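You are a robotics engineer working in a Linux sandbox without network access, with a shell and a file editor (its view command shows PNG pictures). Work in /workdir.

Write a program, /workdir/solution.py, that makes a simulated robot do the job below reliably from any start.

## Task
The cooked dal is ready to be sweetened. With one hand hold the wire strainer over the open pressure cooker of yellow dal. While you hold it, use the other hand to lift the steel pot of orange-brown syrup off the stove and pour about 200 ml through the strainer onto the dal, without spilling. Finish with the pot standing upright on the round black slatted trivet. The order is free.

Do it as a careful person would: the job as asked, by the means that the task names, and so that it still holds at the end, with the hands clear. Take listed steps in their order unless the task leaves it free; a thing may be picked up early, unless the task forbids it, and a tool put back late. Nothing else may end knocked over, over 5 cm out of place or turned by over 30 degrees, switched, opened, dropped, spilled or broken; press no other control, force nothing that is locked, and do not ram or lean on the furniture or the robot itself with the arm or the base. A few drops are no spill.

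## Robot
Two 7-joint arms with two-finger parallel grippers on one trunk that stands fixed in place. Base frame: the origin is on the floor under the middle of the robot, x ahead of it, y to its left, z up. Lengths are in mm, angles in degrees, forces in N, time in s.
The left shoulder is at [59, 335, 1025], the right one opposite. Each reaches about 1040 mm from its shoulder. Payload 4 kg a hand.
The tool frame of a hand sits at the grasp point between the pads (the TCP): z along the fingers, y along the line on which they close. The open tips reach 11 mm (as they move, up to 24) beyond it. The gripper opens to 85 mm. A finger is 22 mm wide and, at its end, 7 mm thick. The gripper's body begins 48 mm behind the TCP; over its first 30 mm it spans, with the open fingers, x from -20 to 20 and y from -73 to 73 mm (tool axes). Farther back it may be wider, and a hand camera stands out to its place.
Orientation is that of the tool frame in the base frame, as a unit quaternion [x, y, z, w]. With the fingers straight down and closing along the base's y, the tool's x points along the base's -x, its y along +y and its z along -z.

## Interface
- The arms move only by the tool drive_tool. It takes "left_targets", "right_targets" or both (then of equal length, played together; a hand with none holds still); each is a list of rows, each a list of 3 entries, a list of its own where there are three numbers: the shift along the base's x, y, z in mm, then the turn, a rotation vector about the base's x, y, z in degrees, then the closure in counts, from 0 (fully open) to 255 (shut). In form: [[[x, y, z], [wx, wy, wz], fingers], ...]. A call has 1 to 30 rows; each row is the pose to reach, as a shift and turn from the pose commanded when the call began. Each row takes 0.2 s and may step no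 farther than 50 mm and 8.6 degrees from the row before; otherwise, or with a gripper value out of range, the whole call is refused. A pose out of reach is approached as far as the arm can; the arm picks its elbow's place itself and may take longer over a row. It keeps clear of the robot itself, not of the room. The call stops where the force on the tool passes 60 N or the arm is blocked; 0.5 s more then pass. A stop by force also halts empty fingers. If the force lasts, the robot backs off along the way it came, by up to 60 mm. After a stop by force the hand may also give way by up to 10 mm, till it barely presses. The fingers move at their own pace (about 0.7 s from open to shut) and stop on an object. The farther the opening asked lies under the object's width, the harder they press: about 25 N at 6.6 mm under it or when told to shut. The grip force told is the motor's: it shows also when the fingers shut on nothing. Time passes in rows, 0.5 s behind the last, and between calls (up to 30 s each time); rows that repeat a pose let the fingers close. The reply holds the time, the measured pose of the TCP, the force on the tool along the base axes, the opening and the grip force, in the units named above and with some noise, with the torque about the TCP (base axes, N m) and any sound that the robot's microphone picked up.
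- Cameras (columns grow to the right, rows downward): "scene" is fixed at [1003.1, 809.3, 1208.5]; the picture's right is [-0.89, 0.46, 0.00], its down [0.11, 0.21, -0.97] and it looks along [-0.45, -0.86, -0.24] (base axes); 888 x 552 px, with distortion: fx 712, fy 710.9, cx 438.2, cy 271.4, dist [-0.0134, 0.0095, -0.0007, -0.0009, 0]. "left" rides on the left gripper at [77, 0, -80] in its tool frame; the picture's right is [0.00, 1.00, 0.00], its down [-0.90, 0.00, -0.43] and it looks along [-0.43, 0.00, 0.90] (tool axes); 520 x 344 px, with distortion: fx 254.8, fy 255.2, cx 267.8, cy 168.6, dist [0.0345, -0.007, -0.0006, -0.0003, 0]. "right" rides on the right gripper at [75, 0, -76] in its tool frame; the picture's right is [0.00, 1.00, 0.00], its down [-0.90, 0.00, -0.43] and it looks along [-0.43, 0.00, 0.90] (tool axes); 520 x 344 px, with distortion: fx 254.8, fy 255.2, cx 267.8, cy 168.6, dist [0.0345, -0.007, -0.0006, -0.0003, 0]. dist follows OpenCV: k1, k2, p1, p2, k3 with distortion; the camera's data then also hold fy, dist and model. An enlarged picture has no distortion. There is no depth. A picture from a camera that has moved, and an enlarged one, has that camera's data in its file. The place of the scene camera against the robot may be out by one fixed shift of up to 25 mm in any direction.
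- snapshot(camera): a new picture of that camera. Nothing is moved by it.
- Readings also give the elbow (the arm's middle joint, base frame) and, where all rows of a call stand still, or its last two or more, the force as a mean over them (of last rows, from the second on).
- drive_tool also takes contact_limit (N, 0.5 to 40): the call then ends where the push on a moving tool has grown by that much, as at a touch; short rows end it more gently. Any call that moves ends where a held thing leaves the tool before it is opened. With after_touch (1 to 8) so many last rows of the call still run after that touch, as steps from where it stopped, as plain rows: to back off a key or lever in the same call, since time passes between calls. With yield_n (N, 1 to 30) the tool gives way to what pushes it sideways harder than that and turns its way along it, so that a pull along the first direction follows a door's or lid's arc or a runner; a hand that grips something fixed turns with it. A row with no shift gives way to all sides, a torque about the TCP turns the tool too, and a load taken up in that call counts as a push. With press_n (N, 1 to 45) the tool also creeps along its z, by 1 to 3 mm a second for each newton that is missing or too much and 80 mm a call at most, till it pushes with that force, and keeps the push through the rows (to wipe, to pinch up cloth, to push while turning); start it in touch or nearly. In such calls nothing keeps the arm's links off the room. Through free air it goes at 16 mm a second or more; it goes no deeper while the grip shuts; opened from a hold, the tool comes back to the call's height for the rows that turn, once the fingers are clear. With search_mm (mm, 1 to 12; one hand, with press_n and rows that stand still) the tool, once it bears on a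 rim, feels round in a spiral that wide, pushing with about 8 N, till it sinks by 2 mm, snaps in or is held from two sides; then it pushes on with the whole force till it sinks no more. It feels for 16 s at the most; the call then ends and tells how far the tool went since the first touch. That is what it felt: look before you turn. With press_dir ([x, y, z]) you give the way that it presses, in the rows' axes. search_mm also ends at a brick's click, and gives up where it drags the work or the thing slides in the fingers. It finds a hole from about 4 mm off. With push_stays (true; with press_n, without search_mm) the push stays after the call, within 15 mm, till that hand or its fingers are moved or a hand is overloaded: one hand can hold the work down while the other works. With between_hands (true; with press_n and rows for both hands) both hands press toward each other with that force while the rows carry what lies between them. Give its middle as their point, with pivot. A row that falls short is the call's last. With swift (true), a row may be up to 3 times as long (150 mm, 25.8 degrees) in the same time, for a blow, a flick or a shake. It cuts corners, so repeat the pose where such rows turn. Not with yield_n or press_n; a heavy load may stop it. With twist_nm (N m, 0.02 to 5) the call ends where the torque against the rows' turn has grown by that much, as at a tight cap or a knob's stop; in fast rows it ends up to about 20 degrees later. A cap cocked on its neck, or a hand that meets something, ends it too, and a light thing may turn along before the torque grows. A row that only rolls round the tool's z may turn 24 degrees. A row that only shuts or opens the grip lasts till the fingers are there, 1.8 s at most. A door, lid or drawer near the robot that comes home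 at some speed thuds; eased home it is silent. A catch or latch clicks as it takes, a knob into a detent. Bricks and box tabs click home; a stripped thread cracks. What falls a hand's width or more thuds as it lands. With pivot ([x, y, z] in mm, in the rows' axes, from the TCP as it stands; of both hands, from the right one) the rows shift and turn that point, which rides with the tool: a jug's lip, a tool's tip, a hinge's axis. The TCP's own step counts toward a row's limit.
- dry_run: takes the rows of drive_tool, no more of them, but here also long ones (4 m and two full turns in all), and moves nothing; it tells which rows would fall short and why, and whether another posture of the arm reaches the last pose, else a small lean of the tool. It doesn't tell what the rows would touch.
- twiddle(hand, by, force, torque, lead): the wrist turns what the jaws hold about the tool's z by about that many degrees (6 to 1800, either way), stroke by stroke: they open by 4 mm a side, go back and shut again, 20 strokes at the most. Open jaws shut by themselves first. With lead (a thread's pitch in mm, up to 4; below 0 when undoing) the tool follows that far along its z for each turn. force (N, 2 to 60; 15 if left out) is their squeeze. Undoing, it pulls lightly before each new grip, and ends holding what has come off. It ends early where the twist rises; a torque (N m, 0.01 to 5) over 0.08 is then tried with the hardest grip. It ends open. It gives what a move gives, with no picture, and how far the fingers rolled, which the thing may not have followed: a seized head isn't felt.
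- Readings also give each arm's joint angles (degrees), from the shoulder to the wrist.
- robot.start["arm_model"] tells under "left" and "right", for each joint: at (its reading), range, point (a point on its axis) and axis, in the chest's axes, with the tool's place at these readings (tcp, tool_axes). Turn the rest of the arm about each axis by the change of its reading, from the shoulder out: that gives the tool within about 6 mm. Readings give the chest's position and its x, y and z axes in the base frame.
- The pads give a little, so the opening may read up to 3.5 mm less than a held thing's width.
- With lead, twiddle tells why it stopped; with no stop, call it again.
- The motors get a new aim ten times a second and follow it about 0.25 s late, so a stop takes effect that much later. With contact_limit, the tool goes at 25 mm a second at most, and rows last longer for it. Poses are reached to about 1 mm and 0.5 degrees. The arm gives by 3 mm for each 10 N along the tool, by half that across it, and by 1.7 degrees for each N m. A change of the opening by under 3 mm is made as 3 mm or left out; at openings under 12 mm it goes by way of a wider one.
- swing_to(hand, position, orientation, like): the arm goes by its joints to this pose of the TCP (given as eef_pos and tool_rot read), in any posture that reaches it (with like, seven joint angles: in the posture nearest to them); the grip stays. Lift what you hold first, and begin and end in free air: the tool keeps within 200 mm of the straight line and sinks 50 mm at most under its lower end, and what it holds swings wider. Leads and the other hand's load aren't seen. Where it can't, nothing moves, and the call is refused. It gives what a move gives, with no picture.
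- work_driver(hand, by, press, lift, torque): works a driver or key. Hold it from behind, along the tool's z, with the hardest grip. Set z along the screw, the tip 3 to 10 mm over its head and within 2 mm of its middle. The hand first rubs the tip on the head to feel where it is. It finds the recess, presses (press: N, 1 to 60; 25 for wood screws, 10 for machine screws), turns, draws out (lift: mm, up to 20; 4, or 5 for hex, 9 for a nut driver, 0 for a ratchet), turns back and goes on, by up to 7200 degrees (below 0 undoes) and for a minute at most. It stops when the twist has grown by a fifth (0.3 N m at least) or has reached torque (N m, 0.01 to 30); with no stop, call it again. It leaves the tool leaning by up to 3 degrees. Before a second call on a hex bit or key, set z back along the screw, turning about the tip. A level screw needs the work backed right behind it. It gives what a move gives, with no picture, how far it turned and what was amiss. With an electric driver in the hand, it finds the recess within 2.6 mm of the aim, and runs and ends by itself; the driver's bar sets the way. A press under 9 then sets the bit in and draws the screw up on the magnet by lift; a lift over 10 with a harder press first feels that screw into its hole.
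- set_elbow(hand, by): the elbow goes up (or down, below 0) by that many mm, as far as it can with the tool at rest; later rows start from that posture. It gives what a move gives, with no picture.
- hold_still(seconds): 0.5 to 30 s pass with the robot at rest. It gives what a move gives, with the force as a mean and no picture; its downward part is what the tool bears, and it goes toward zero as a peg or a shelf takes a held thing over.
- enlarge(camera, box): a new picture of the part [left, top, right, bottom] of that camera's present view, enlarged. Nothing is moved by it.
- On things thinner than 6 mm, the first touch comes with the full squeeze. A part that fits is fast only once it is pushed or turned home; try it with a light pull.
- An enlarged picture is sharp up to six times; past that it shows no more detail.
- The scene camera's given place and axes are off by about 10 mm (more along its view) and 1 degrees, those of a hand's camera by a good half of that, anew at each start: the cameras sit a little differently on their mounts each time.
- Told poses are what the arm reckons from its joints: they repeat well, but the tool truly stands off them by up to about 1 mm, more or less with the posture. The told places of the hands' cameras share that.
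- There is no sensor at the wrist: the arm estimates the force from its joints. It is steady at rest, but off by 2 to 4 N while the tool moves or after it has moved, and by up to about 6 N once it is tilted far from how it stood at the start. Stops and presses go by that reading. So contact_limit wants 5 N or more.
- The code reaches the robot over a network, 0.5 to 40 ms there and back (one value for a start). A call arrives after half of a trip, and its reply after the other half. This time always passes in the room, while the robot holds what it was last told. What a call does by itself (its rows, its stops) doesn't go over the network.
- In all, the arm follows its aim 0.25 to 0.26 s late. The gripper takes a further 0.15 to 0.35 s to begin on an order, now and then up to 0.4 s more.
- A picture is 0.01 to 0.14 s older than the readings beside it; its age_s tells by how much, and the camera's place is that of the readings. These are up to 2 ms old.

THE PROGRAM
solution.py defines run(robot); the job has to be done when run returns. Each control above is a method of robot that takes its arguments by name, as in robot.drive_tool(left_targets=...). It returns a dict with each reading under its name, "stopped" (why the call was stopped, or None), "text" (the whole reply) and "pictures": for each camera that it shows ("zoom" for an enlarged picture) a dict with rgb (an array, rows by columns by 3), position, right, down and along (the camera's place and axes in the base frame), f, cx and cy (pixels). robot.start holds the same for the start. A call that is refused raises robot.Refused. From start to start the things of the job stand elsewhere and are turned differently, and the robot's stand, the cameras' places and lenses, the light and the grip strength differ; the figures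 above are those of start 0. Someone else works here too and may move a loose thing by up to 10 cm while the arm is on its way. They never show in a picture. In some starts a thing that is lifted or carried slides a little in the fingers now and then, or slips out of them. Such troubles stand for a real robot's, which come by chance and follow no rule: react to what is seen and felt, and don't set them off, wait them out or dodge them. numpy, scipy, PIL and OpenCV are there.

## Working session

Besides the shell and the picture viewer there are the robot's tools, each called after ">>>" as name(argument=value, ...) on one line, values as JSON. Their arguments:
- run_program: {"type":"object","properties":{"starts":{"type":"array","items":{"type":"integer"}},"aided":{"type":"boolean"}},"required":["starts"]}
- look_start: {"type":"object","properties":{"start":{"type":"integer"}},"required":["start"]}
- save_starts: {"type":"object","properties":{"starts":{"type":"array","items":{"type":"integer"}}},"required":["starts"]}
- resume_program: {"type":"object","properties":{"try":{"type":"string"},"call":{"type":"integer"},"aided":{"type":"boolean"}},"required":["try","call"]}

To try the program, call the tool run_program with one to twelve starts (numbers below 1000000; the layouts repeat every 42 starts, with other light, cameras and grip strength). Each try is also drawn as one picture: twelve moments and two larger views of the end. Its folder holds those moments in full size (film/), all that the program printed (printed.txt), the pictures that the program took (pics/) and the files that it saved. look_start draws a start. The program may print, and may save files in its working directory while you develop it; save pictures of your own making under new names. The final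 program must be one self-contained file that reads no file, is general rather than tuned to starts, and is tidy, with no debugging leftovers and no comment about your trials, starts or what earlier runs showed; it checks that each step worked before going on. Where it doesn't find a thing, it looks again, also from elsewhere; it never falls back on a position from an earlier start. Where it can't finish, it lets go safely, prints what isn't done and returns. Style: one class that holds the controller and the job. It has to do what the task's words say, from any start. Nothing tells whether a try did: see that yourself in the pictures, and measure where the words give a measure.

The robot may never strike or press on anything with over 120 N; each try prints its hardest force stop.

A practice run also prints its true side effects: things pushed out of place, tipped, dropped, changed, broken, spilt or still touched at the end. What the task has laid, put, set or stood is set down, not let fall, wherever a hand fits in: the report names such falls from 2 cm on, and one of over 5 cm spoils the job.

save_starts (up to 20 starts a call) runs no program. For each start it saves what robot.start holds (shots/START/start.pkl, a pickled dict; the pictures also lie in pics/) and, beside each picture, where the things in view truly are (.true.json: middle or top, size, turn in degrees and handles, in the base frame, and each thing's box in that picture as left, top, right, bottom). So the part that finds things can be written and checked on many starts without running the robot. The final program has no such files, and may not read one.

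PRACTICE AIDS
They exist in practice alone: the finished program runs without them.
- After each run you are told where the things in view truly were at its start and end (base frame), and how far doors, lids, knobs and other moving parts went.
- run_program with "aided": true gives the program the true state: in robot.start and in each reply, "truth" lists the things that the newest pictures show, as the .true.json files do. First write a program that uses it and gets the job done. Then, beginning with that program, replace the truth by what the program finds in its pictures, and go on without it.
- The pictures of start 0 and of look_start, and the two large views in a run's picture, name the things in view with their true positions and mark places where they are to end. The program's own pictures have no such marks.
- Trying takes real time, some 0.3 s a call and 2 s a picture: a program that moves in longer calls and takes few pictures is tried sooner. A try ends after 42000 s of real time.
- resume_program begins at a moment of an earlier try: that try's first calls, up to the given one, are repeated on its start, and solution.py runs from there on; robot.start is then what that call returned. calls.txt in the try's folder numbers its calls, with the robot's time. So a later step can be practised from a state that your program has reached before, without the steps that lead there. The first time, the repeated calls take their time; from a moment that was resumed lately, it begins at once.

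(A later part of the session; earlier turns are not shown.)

>>> run_program(starts=[831987,22196,344951,238293,675607,448975,320626,973855,478780,169661])

```text
start 831987: the program ran to its end; ended at 272 s after 143 calls; force stops 0; side effects: none; picture: runs/032_start831987/film.png
truly, at the start (base frame, mm): wire strainer middle [460.0, 82.0, 824.0], turned -90.0 degrees; steel pot middle [869.0, 0.0, 982.0], turned -90.0 degrees; pressure cooker middle [550.0, -214.0, 858.0], turned -90.0 degrees; trivet middle [511.0, 342.0, 808.0], turned -50.0 degrees; rear burner knob middle [720.0, -225.0, 855.0], turned to 0.0 degrees (shut 0.0, open 170.0); left burner knob middle [720.0, -60.0, 855.0], turned to 0.0 degrees (shut 0.0, open 170.0)
truly, at the end (base frame, mm): wire strainer middle [460.0, 83.0, 824.0], turned -90.0 degrees; steel pot middle [511.0, 342.0, 852.0], turned -35.0 degrees; pressure cooker middle [550.0, -214.0, 858.0], turned -90.0 degrees; trivet middle [511.0, 342.0, 808.0], turned -50.0 degrees; serving spoon middle [551.0, 647.0, 810.0], turned -91.0 degrees; pot tongs middle [814.0, 267.0, 805.0], turned -82.0 degrees; left burner knob middle [720.0, -60.0, 855.0], turned to 0.0 degrees (shut 0.0, open 170.0)
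truly, parts that move: rear burner knob turns from 0 (shut) to 170 (open) degrees: 0 at the start, 0 to 0 on the way, 0 at the end; left burner knob turns from 0 (shut) to 170 (open) degrees: 0 at the start, 0 to 0 on the way, 0 at the end; right burner knob turns from 0 (shut) to 170 (open) degrees: 0 at the start, 0 to 0 on the way, 0 at the end; tongs arm turns from 0 (shut) to 32 (open) degrees: 9 at the start, 9 to 9 on the way, 9 at the end
Poured about 210 ml.

start 22196: the program ran to its end; ended at 263 s after 142 calls; force stops 0; side effects: none; picture: runs/032_start22196/film.png
truly, at the start (base frame, mm): wire strainer middle [431.0, 247.0, 824.0], turned 86.0 degrees; steel pot middle [869.0, -50.0, 982.0], turned -90.0 degrees; pressure cooker middle [534.0, -442.0, 858.0], turned -122.0 degrees; trivet middle [535.0, -62.0, 808.0], turned -69.0 degrees; rear burner knob middle [720.0, -275.0, 855.0], turned to 0.0 degrees (shut 0.0, open 170.0)
truly, at the end (base frame, mm): wire strainer middle [430.0, 246.0, 824.0], turned 86.0 degrees; steel pot middle [535.0, -61.0, 852.0], turned -39.0 degrees; pressure cooker middle [534.0, -442.0, 858.0], turned -122.0 degrees; trivet middle [535.0, -62.0, 808.0], turned -69.0 degrees; left burner knob middle [720.0, -110.0, 855.0], turned to 0.0 degrees (shut 0.0, open 170.0); rear burner knob middle [720.0, -275.0, 855.0], turned to 0.0 degrees (shut 0.0, open 170.0); burner head middle [869.0, -50.0, 918.0], turned -90.0 degrees; pan support middle [870.0, -53.0, 924.0], turned -90.0 degrees; right burner knob middle [720.0, -440.0, 855.0], turned to 0.0 degrees (shut 0.0, open 170.0)
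truly, parts that move: rear burner knob turns from 0 (shut) to 170 (open) degrees: 0 at the start, 0 to 0 on the way, 0 at the end; right burner knob turns from 0 (shut) to 170 (open) degrees: 0 at the start, 0 to 0 on the way, 0 at the end; left burner knob turns from 0 (shut) to 170 (open) degrees: 0 at the start, 0 to 0 on the way, 0 at the end; tongs arm turns from 0 (shut) to 32 (open) degrees: 9 at the start, 9 to 9 on the way, 9 at the end
Poured about 223 ml.

start 344951: the program ran to its end; ended at 265 s after 143 calls; force stops 0; side effects: none; picture: runs/032_start344951/film.png
truly, at the start (base frame, mm): wire strainer middle [460.0, 32.0, 824.0], turned -90.0 degrees; steel pot middle [869.0, -50.0, 982.0], turned -90.0 degrees; pressure cooker middle [550.0, -264.0, 858.0], turned -90.0 degrees; trivet middle [642.0, 251.0, 808.0], turned 77.0 degrees
truly, at the end (base frame, mm): wire strainer middle [459.0, 31.0, 824.0], turned -91.0 degrees; steel pot middle [641.0, 252.0, 852.0], turned -64.0 degrees; pressure cooker middle [550.0, -264.0, 858.0], turned -90.0 degrees; trivet middle [642.0, 251.0, 808.0], turned 77.0 degrees; serving spoon middle [551.0, 597.0, 810.0], turned -91.0 degrees; pot tongs middle [814.0, 217.0, 805.0], turned -82.0 degrees; tongs arm middle [833.0, 205.0, 807.0], turned to 9.0 degrees (shut 0.0, open 32.0); left burner knob middle [720.0, -110.0, 855.0], turned to 0.0 degrees (shut 0.0, open 170.0); burner head middle [869.0, -50.0, 918.0], turned -90.0 degrees; pan support middle [870.0, -53.0, 924.0], turned -90.0 degrees; steel plate middle [770.0, 685.0, 810.0], turned -90.0 degrees; small steel bowl middle [860.0, 455.0, 819.0], turned -90.0 degrees
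truly, parts that move: rear burner knob turns from 0 (shut) to 170 (open) degrees: 0 at the start, 0 to 0 on the way, 0 at the end; left burner knob turns from 0 (shut) to 170 (open) degrees: 0 at the start, 0 to 0 on the way, 0 at the end; tongs arm turns from 0 (shut) to 32 (open) degrees: 9 at the start, 9 to 9 on the way, 9 at the end; right burner knob turns from 0 (shut) to 170 (open) degrees: 0 at the start, 0 to 0 on the way, 0 at the end
Poured about 182 ml.

start 238293: the program ran to its end; ended at 271 s after 144 calls; force stops 0; side effects: none; picture: runs/032_start238293/film.png
truly, at the start (base frame, mm): wire strainer middle [510.0, 132.0, 824.0], turned -90.0 degrees; steel pot middle [919.0, 50.0, 982.0], turned -90.0 degrees; pressure cooker middle [600.0, -164.0, 858.0], turned -90.0 degrees; trivet middle [691.0, 182.0, 808.0], turned -58.0 degrees
truly, at the end (base frame, mm): wire strainer middle [509.0, 134.0, 824.0], turned -90.0 degrees; steel pot middle [674.0, 190.0, 852.0], turned -105.0 degrees; pressure cooker middle [600.0, -164.0, 858.0], turned -90.0 degrees; trivet middle [691.0, 182.0, 808.0], turned -58.0 degrees; left burner knob middle [770.0, -10.0, 855.0], turned to 0.0 degrees (shut 0.0, open 170.0); burner head middle [919.0, 50.0, 918.0], turned -90.0 degrees; pan support middle [921.0, 48.0, 924.0], turned -90.0 degrees; pot tongs middle [864.0, 317.0, 805.0], turned -82.0 degrees; tongs arm middle [883.0, 305.0, 807.0], turned to 9.0 degrees (shut 0.0, open 32.0)
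truly, parts that move: left burner knob turns from 0 (shut) to 170 (open) degrees: 0 at the start, 0 to 0 on the way, 0 at the end; rear burner knob turns from 0 (shut) to 170 (open) degrees: 0 at the start, 0 to 0 on the way, 0 at the end; right burner knob turns from 0 (shut) to 170 (open) degrees: 0 at the start, 0 to 0 on the way, 0 at the end; tongs arm turns from 0 (shut) to 32 (open) degrees: 9 at the start, 9 to 9 on the way, 9 at the end
Poured about 223 ml.

start 675607: the program ran to its end; ended at 294 s after 160 calls; force stops 0; side effects: none; picture: runs/032_start675607/film.png
truly, at the start (base frame, mm): wire strainer middle [403.0, 119.0, 824.0], turned 88.0 degrees; steel pot middle [819.0, -50.0, 982.0], turned -90.0 degrees; pressure cooker middle [500.0, -264.0, 858.0], turned -90.0 degrees; trivet middle [580.0, 261.0, 808.0], turned 178.0 degrees
truly, at the end (base frame, mm): wire strainer middle [404.0, 119.0, 824.0], turned 88.0 degrees; steel pot middle [582.0, 258.0, 852.0], turned -31.0 degrees; pressure cooker middle [500.0, -264.0, 858.0], turned -90.0 degrees; trivet middle [580.0, 261.0, 808.0], turned 178.0 degrees; serving spoon middle [501.0, 597.0, 810.0], turned -91.0 degrees; pot tongs middle [764.0, 217.0, 805.0], turned -82.0 degrees; tongs arm middle [783.0, 205.0, 807.0], turned to 9.0 degrees (shut 0.0, open 32.0); burner head middle [819.0, -50.0, 918.0], turned -90.0 degrees; pan support middle [821.0, -52.0, 924.0], turned -90.0 degrees; left burner knob middle [670.0, -110.0, 855.0], turned to 0.0 degrees (shut 0.0, open 170.0); steel plate middle [720.0, 685.0, 810.0], turned -90.0 degrees; small steel bowl middle [865.0, 335.0, 819.0], turned -90.0 degrees; small steel bowl middle [810.0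, 455.0, 819.0], turned -90.0 degrees
truly, parts that move: rear burner knob turns from 0 (shut) to 170 (open) degrees: 0 at the start, 0 to 0 on the way, 0 at the end; left burner knob turns from 0 (shut) to 170 (open) degrees: 0 at the start, 0 to 0 on the way, 0 at the end; right burner knob turns from 0 (shut) to 170 (open) degrees: 0 at the start, 0 to 0 on the way, 0 at the end; tongs arm turns from 0 (shut) to 32 (open) degrees: 9 at the start, 9 to 9 on the way, 9 at the end
Trouble: the strainer is no longer where it was.
Poured about 204 ml.

start 448975: the program ran to its end; ended at 251 s after 141 calls; force stops 0; side effects: none; picture: runs/032_start448975/film.png
truly, at the start (base frame, mm): wire strainer middle [403.0, 118.0, 824.0], turned 88.0 degrees; steel pot middle [819.0, -50.0, 982.0], turned -90.0 degrees; pressure cooker middle [500.0, -264.0, 858.0], turned -90.0 degrees; trivet middle [580.0, 261.0, 808.0], turned 178.0 degrees; left burner knob middle [670.0, -110.0, 855.0], turned to 0.0 degrees (shut 0.0, open 170.0)
truly, at the end (base frame, mm): wire strainer middle [402.0, 118.0, 824.0], turned 87.0 degrees; steel pot middle [581.0, 260.0, 852.0], turned -33.0 degrees; pressure cooker middle [500.0, -264.0, 858.0], turned -90.0 degrees; trivet middle [580.0, 261.0, 808.0], turned 178.0 degrees; serving spoon middle [501.0, 597.0, 810.0], turned -91.0 degrees; pot tongs middle [764.0, 217.0, 805.0], turned -82.0 degrees; tongs arm middle [783.0, 205.0, 807.0], turned to 9.0 degrees (shut 0.0, open 32.0); burner head middle [819.0, -50.0, 918.0], turned -90.0 degrees; pan support middle [821.0, -53.0, 924.0], turned -90.0 degrees; left burner knob middle [670.0, -110.0, 855.0], turned to 0.0 degrees (shut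 0.0, open 170.0); small steel bowl middle [865.0, 335.0, 819.0], turned -90.0 degrees
truly, parts that move: left burner knob turns from 0 (shut) to 170 (open) degrees: 0 at the start, 0 to 0 on the way, 0 at the end; rear burner knob turns from 0 (shut) to 170 (open) degrees: 0 at the start, 0 to 0 on the way, 0 at the end; right burner knob turns from 0 (shut) to 170 (open) degrees: 0 at the start, 0 to 0 on the way, 0 at the end; tongs arm turns from 0 (shut) to 32 (open) degrees: 9 at the start, 9 to 9 on the way, 9 at the end
Poured about 223 ml.

start 320626: the program ran to its end; ended at 267 s after 142 calls; force stops 0; side effects: none; picture: runs/032_start320626/film.png
truly, at the start (base frame, mm): wire strainer middle [410.0, 82.0, 824.0], turned -90.0 degrees; steel pot middle [819.0, 0.0, 982.0], turned -90.0 degrees; pressure cooker middle [500.0, -214.0, 858.0], turned -90.0 degrees; trivet middle [573.0, 181.0, 808.0], turned -10.0 degrees; left burner knob middle [670.0, -60.0, 855.0], turned to 0.0 degrees (shut 0.0, open 170.0); rear burner knob middle [670.0, -225.0, 855.0], turned to 0.0 degrees (shut 0.0, open 170.0); right burner knob middle [670.0, -390.0, 855.0], turned to 0.0 degrees (shut 0.0, open 170.0)
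truly, at the end (base frame, mm): wire strainer middle [409.0, 83.0, 824.0], turned -90.0 degrees; steel pot middle [574.0, 182.0, 852.0], turned -88.0 degrees; pressure cooker middle [500.0, -214.0, 858.0], turned -90.0 degrees; trivet middle [573.0, 181.0, 808.0], turned -10.0 degrees; left burner knob middle [670.0, -60.0, 855.0], turned to 0.0 degrees (shut 0.0, open 170.0); serving spoon middle [501.0, 647.0, 810.0], turned -91.0 degrees; burner head middle [819.0, 0.0, 918.0], turned -90.0 degrees; pan support middle [821.0, -3.0, 924.0], turned -90.0 degrees; pot tongs middle [764.0, 267.0, 805.0], turned -82.0 degrees; tongs arm middle [783.0, 255.0, 807.0], turned to 9.0 degrees (shut 0.0, open 32.0); small steel bowl middle [810.0, 505.0, 819.0], turned -90.0 degrees
truly, parts that move: left burner knob turns from 0 (shut) to 170 (open) degrees: 0 at the start, 0 to 0 on the way, 0 at the end; rear burner knob turns from 0 (shut) to 170 (open) degrees: 0 at the start, 0 to 0 on the way, 0 at the end; right burner knob turns from 0 (shut) to 170 (open) degrees: 0 at the start, 0 to 0 on the way, 0 at the end; tongs arm turns from 0 (shut) to 32 (open) degrees: 9 at the start, 9 to 9 on the way, 9 at the end
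Poured about 192 ml.

start 973855: the program ran to its end; ended at 266 s after 145 calls; force stops 0; side effects: none; picture: runs/032_start973855/film.png
truly, at the start (base frame, mm): wire strainer middle [510.0, 317.0, 824.0], turned 96.0 degrees; steel pot middle [919.0, 0.0, 982.0], turned -90.0 degrees; pressure cooker middle [600.0, -214.0, 858.0], turned -90.0 degrees; trivet middle [671.0, 285.0, 808.0], turned 179.0 degrees
truly, at the end (base frame, mm): wire strainer middle [510.0, 315.0, 824.0], turned 96.0 degrees; steel pot middle [672.0, 285.0, 852.0], turned -95.0 degrees; pressure cooker middle [600.0, -214.0, 858.0], turned -90.0 degrees; trivet middle [671.0, 285.0, 808.0], turned 179.0 degrees; rear burner knob middle [770.0, -225.0, 855.0], turned to 0.0 degrees (shut 0.0, open 170.0); left burner knob middle [770.0, -60.0, 855.0], turned to 0.0 degrees (shut 0.0, open 170.0); right burner knob middle [770.0, -390.0, 855.0], turned to 0.0 degrees (shut 0.0, open 170.0); burner head middle [919.0, 0.0, 918.0], turned -90.0 degrees; pan support middle [920.0, -2.0, 924.0], turned -90.0 degrees; pot tongs middle [864.0, 267.0, 805.0], turned -82.0 degrees; tongs arm middle [883.0, 255.0, 807.0], turned to 9.0 degrees (shut 0.0, open 32.0); burner head middle [1025.0, -225.0, 918.0], turned -90.0 degrees; pan support middle [1025.0, -226.0, 924.0], turned -90.0 degrees
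truly, parts that move: rear burner knob turns from 0 (shut) to 170 (open) degrees: 0 at the start, 0 to 0 on the way, 0 at the end; left burner knob turns from 0 (shut) to 170 (open) degrees: 0 at the start, 0 to 0 on the way, 0 at the end; right burner knob turns from 0 (shut) to 170 (open) degrees: 0 at the start, 0 to 0 on the way, 0 at the end; tongs arm turns from 0 (shut) to 32 (open) degrees: 9 at the start, 9 to 9 on the way, 9 at the end
Poured about 188 ml.

start 478780: the program ran to its end; ended at 255 s after 141 calls; force stops 0; side effects: none; picture: runs/032_start478780/film.png
truly, at the start (base frame, mm): wire strainer middle [519.0, 106.0, 824.0], turned 0.0 degrees; steel pot middle [869.0, 0.0, 982.0], turned -90.0 degrees; pressure cooker middle [550.0, -214.0, 858.0], turned -90.0 degrees; trivet middle [620.0, 277.0, 808.0], turned -173.0 degrees
truly, at the end (base frame, mm): wire strainer middle [521.0, 106.0, 824.0], turned 0.0 degrees; steel pot middle [623.0, 275.0, 852.0], turned -66.0 degrees; pressure cooker middle [550.0, -214.0, 858.0], turned -90.0 degrees; trivet middle [620.0, 277.0, 808.0], turned -173.0 degrees; serving spoon middle [551.0, 647.0, 810.0], turned -91.0 degrees; left burner knob middle [720.0, -60.0, 855.0], turned to 0.0 degrees (shut 0.0, open 170.0); pot tongs middle [814.0, 267.0, 805.0], turned -82.0 degrees; burner head middle [869.0, 0.0, 918.0], turned -90.0 degrees; pan support middle [870.0, -3.0, 924.0], turned -90.0 degrees; tongs arm middle [833.0, 255.0, 807.0], turned to 9.0 degrees (shut 0.0, open 32.0)
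truly, parts that move: rear burner knob turns from 0 (shut) to 170 (open) degrees: 0 at the start, 0 to 0 on the way, 0 at the end; right burner knob turns from 0 (shut) to 170 (open) degrees: 0 at the start, 0 to 0 on the way, 0 at the end; left burner knob turns from 0 (shut) to 170 (open) degrees: 0 at the start, 0 to 0 on the way, 0 at the end; tongs arm turns from 0 (shut) to 32 (open) degrees: 9 at the start, 9 to 9 on the way, 9 at the end
Poured about 182 ml.

start 169661: the program ran to its end; ended at 455 s after 243 calls; force stops 0; side effects: none; picture: runs/032_start169661/film.png
truly, at the start (base frame, mm): wire strainer middle [460.0, 82.0, 824.0], turned -90.0 degrees; steel pot middle [869.0, 0.0, 982.0], turned -90.0 degrees; pressure cooker middle [550.0, -214.0, 858.0], turned -90.0 degrees; trivet middle [617.0, 305.0, 808.0], turned 87.0 degrees
truly, at the end (base frame, mm): wire strainer middle [459.0, 82.0, 824.0], turned -90.0 degrees; steel pot middle [617.0, 303.0, 852.0], turned -65.0 degrees; pressure cooker middle [550.0, -214.0, 858.0], turned -90.0 degrees; trivet middle [617.0, 305.0, 808.0], turned 87.0 degrees; serving spoon middle [551.0, 647.0, 810.0], turned -91.0 degrees; pot tongs middle [814.0, 267.0, 805.0], turned -82.0 degrees; tongs arm middle [833.0, 255.0, 807.0], turned to 9.0 degrees (shut 0.0, open 32.0); left burner knob middle [720.0, -60.0, 855.0], turned to 0.0 degrees (shut 0.0, open 170.0); burner head middle [869.0, 0.0, 918.0], turned -90.0 degrees; pan support middle [871.0, -2.0, 924.0], turned -90.0 degrees
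truly, parts that move: rear burner knob turns from 0 (shut) to 170 (open) degrees: 0 at the start, 0 to 0 on the way, 0 at the end; right burner knob turns from 0 (shut) to 170 (open) degrees: 0 at the start, 0 to 0 on the way, 0 at the end; left burner knob turns from 0 (shut) to 170 (open) degrees: 0 at the start, 0 to 0 on the way, 0 at the end; tongs arm turns from 0 (shut) to 32 (open) degrees: 9 at the start, 9 to 9 on the way, 9 at the end
Trouble: the strainer slipped out of the fingers.
Trouble: the strainer did not follow the fingers.
Trouble: the strainer slipped out of the fingers.
Trouble: the strainer lay where the hand has no room.
Poured about 182 ml.
```

```bash
cd /workdir; cmp solution.py runs/032_start22196/solution.py && echo same; python3 - <<'E'
import glob,cv2,numpy as np
ends=[]
for d in sorted(glob.glob('runs/032_*')):
    c=[l.split() for l in open(d+'/calls.txt') if l.strip()]
    holds=[float(l[1]) for l in c if l[3]=='hold_still']
    fs=sorted(glob.glob(d+'/film/*.png')); print(d[9:],'holds',holds,[f.split('/')[-1][3:-4] for f in fs])
    last=[f for f in fs if f.split('/')[-1].startswith('11_')][0]
    im=cv2.resize(cv2.imread(last),(480,298)); cv2.putText(im,d[14:],(6,22),0,0.7,(0,0,255),2); ends.append(im)
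ends+=[ends[0]*0]*2
cv2.imwrite('dev/ends032.png',np.vstack([np.hstack(ends[i:i+4]) for i in (0,4,8)]))
E
```

```text
same
start169661 holds [331.0, 337.1] ['0s', '26s', '45s', '70s', '106s', '130s', '164s', '197s', '246s', '312s', '373s', '455s']
start22196 holds [140.8, 146.9] ['0s', '23s', '35s', '59s', '78s', '102s', '120s', '144s', '172s', '209s', '234s', '263s']
start238293 holds [142.2, 148.2] ['0s', '21s', '37s', '56s', '74s', '100s', '115s', '139s', '170s', '202s', '239s', '271s']
start320626 holds [141.3, 147.5] ['0s', '24s', '42s', '57s', '75s', '103s', '123s', '148s', '177s', '201s', '238s', '267s']
start344951 holds [142.2, 148.3] ['0s', '20s', '33s', '57s', '75s', '101s', '115s', '139s', '170s', '203s', '231s', '265s']
start448975 holds [132.2, 138.2] ['0s', '25s', '36s', '57s', '76s', '101s', '114s', '138s', '166s', '198s', '222s', '251s']
start478780 holds [137.5, 143.5] ['0s', '20s', '37s', '54s', '72s', '98s', '120s', '143s', '173s', '194s', '229s', '255s']
start675607 holds [171.0, 177.0] ['0s', '21s', '44s', '64s', '83s', '104s', '123s', '147s', '177s', '213s', '257s', '294s']
start831987 holds [144.1, 150.2] ['0s', '20s', '38s', '58s', '76s', '102s', '114s', '141s', '172s', '204s', '243s', '272s']
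start973855 holds [139.4, 145.5] ['0s', '19s', '38s', '61s', '79s', '102s', '114s', '136s', '166s', '199s', '236s', '266s']
```

View /workdir/dev/ends032.png

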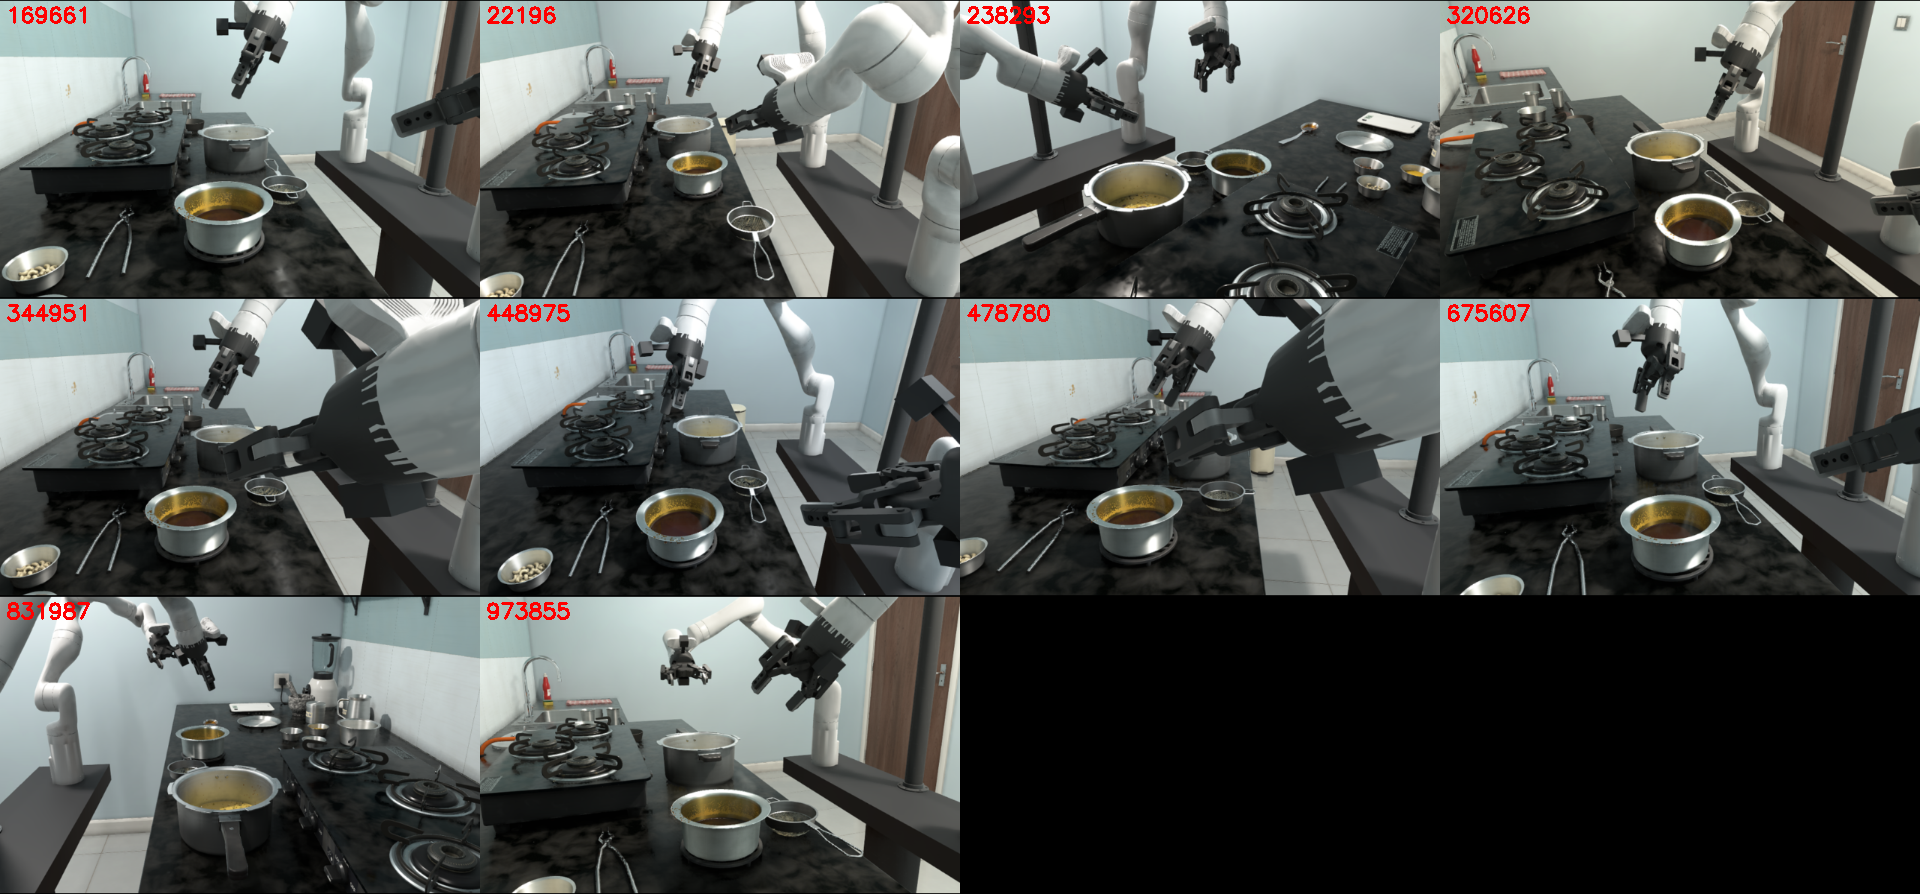

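```bash
cd /workdir; python3 - <<'E'
import glob,cv2,numpy as np
ims=[]
def add(f,t):
    im=cv2.resize(cv2.imread(f),(400,260)); cv2.putText(im,t,(6,22),0,0.6,(0,0,255),2); ims.append(im)
for d in sorted(glob.glob('runs/032_*')):
    c=[l.split() for l in open(d+'/calls.txt') if l.strip()]
    hold=[int(l[0]) for l in c if l[3]=='hold_still'][0]
    n=[int(l[0]) for l in c if l[3] in('snapshot','enlarge')]
    P=[f[:-4]+'png' for k,f in zip(n,sorted(glob.glob(d+'/pics/*.json'))[3:]) if k<hold and 'left' in f]
    add(P[-1],d[14:])
for s in (238293,344951,831987,973855,22196): add(glob.glob(f'runs/032_start{s}/film/07_*')[0],f'{s} scene')
cv2.imwrite('dev/pours032.png',np.vstack([np.hstack(ims[i:i+5]) for i in (0,5,10)]))
E
```

```text
(no output)
```

View /workdir/dev/pours032.png

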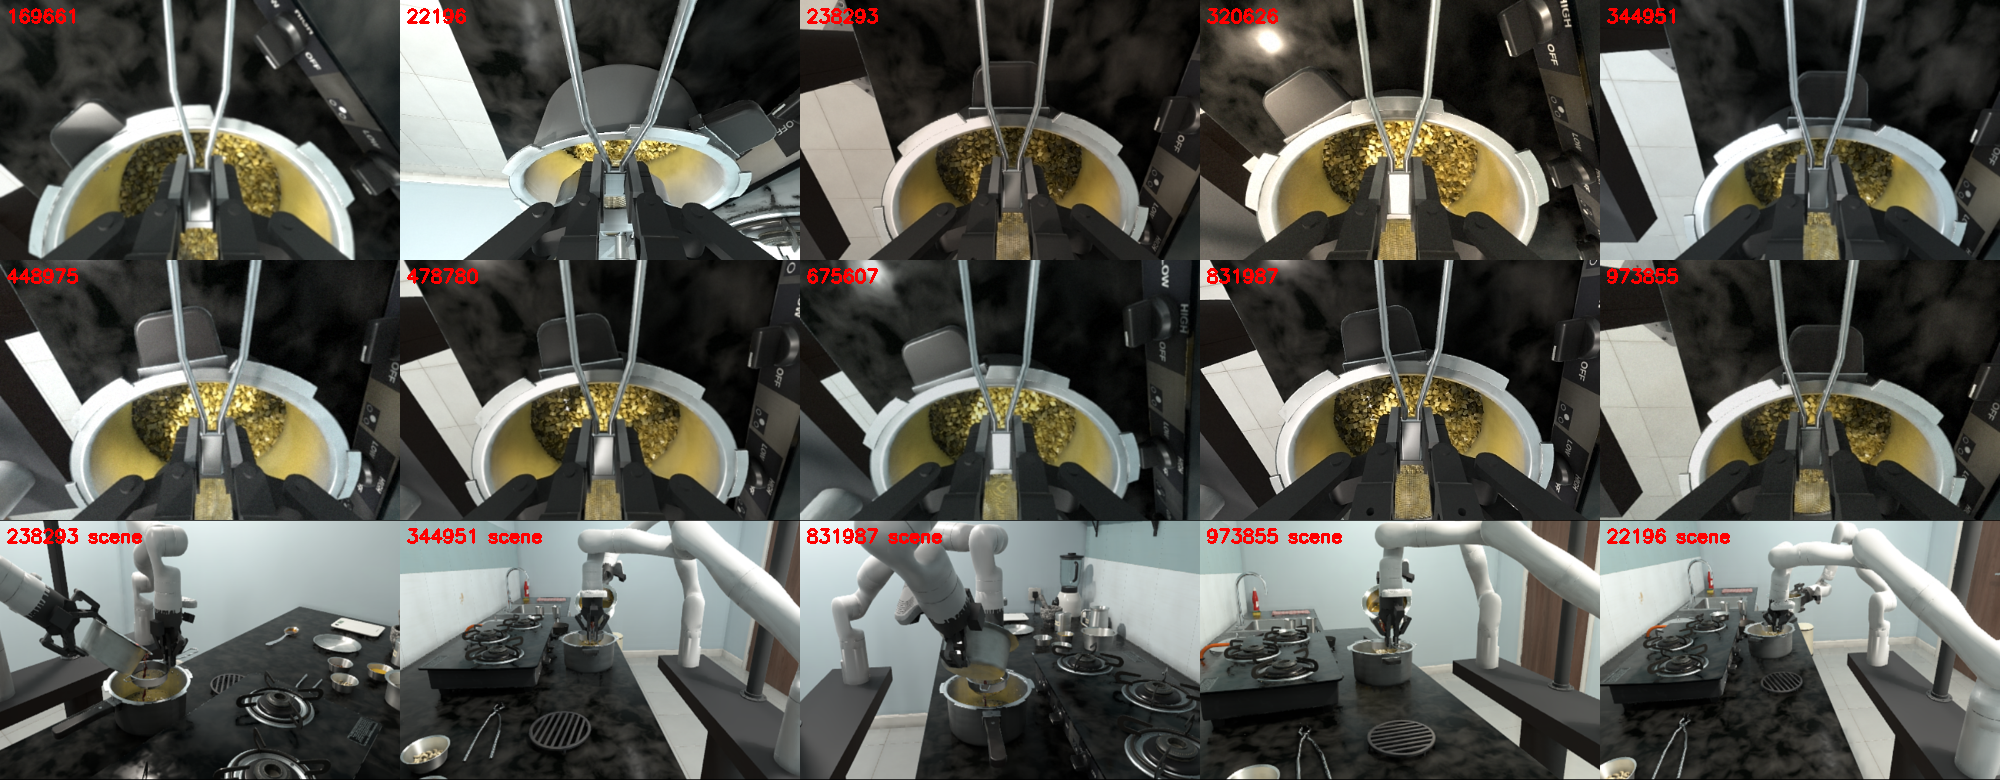

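```bash
cd /workdir; python3 - <<'E'
import glob,cv2
im=cv2.imread(glob.glob('runs/032_start238293/film/07_*')[0]); h,w=im.shape[:2]
cv2.imwrite('dev/stream032.png',cv2.resize(im[int(.33*h):int(.82*h),int(.17*w):int(.55*w)],None,fx=2.5,fy=2.5,interpolation=cv2.INTER_CUBIC))
E
cmp solution.py dev/solution_v11.py && echo final in place
```

```text
final in place
```

View /workdir/dev/stream032.png

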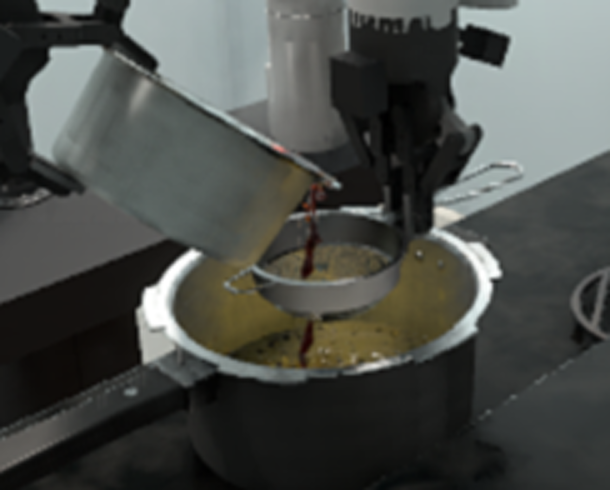

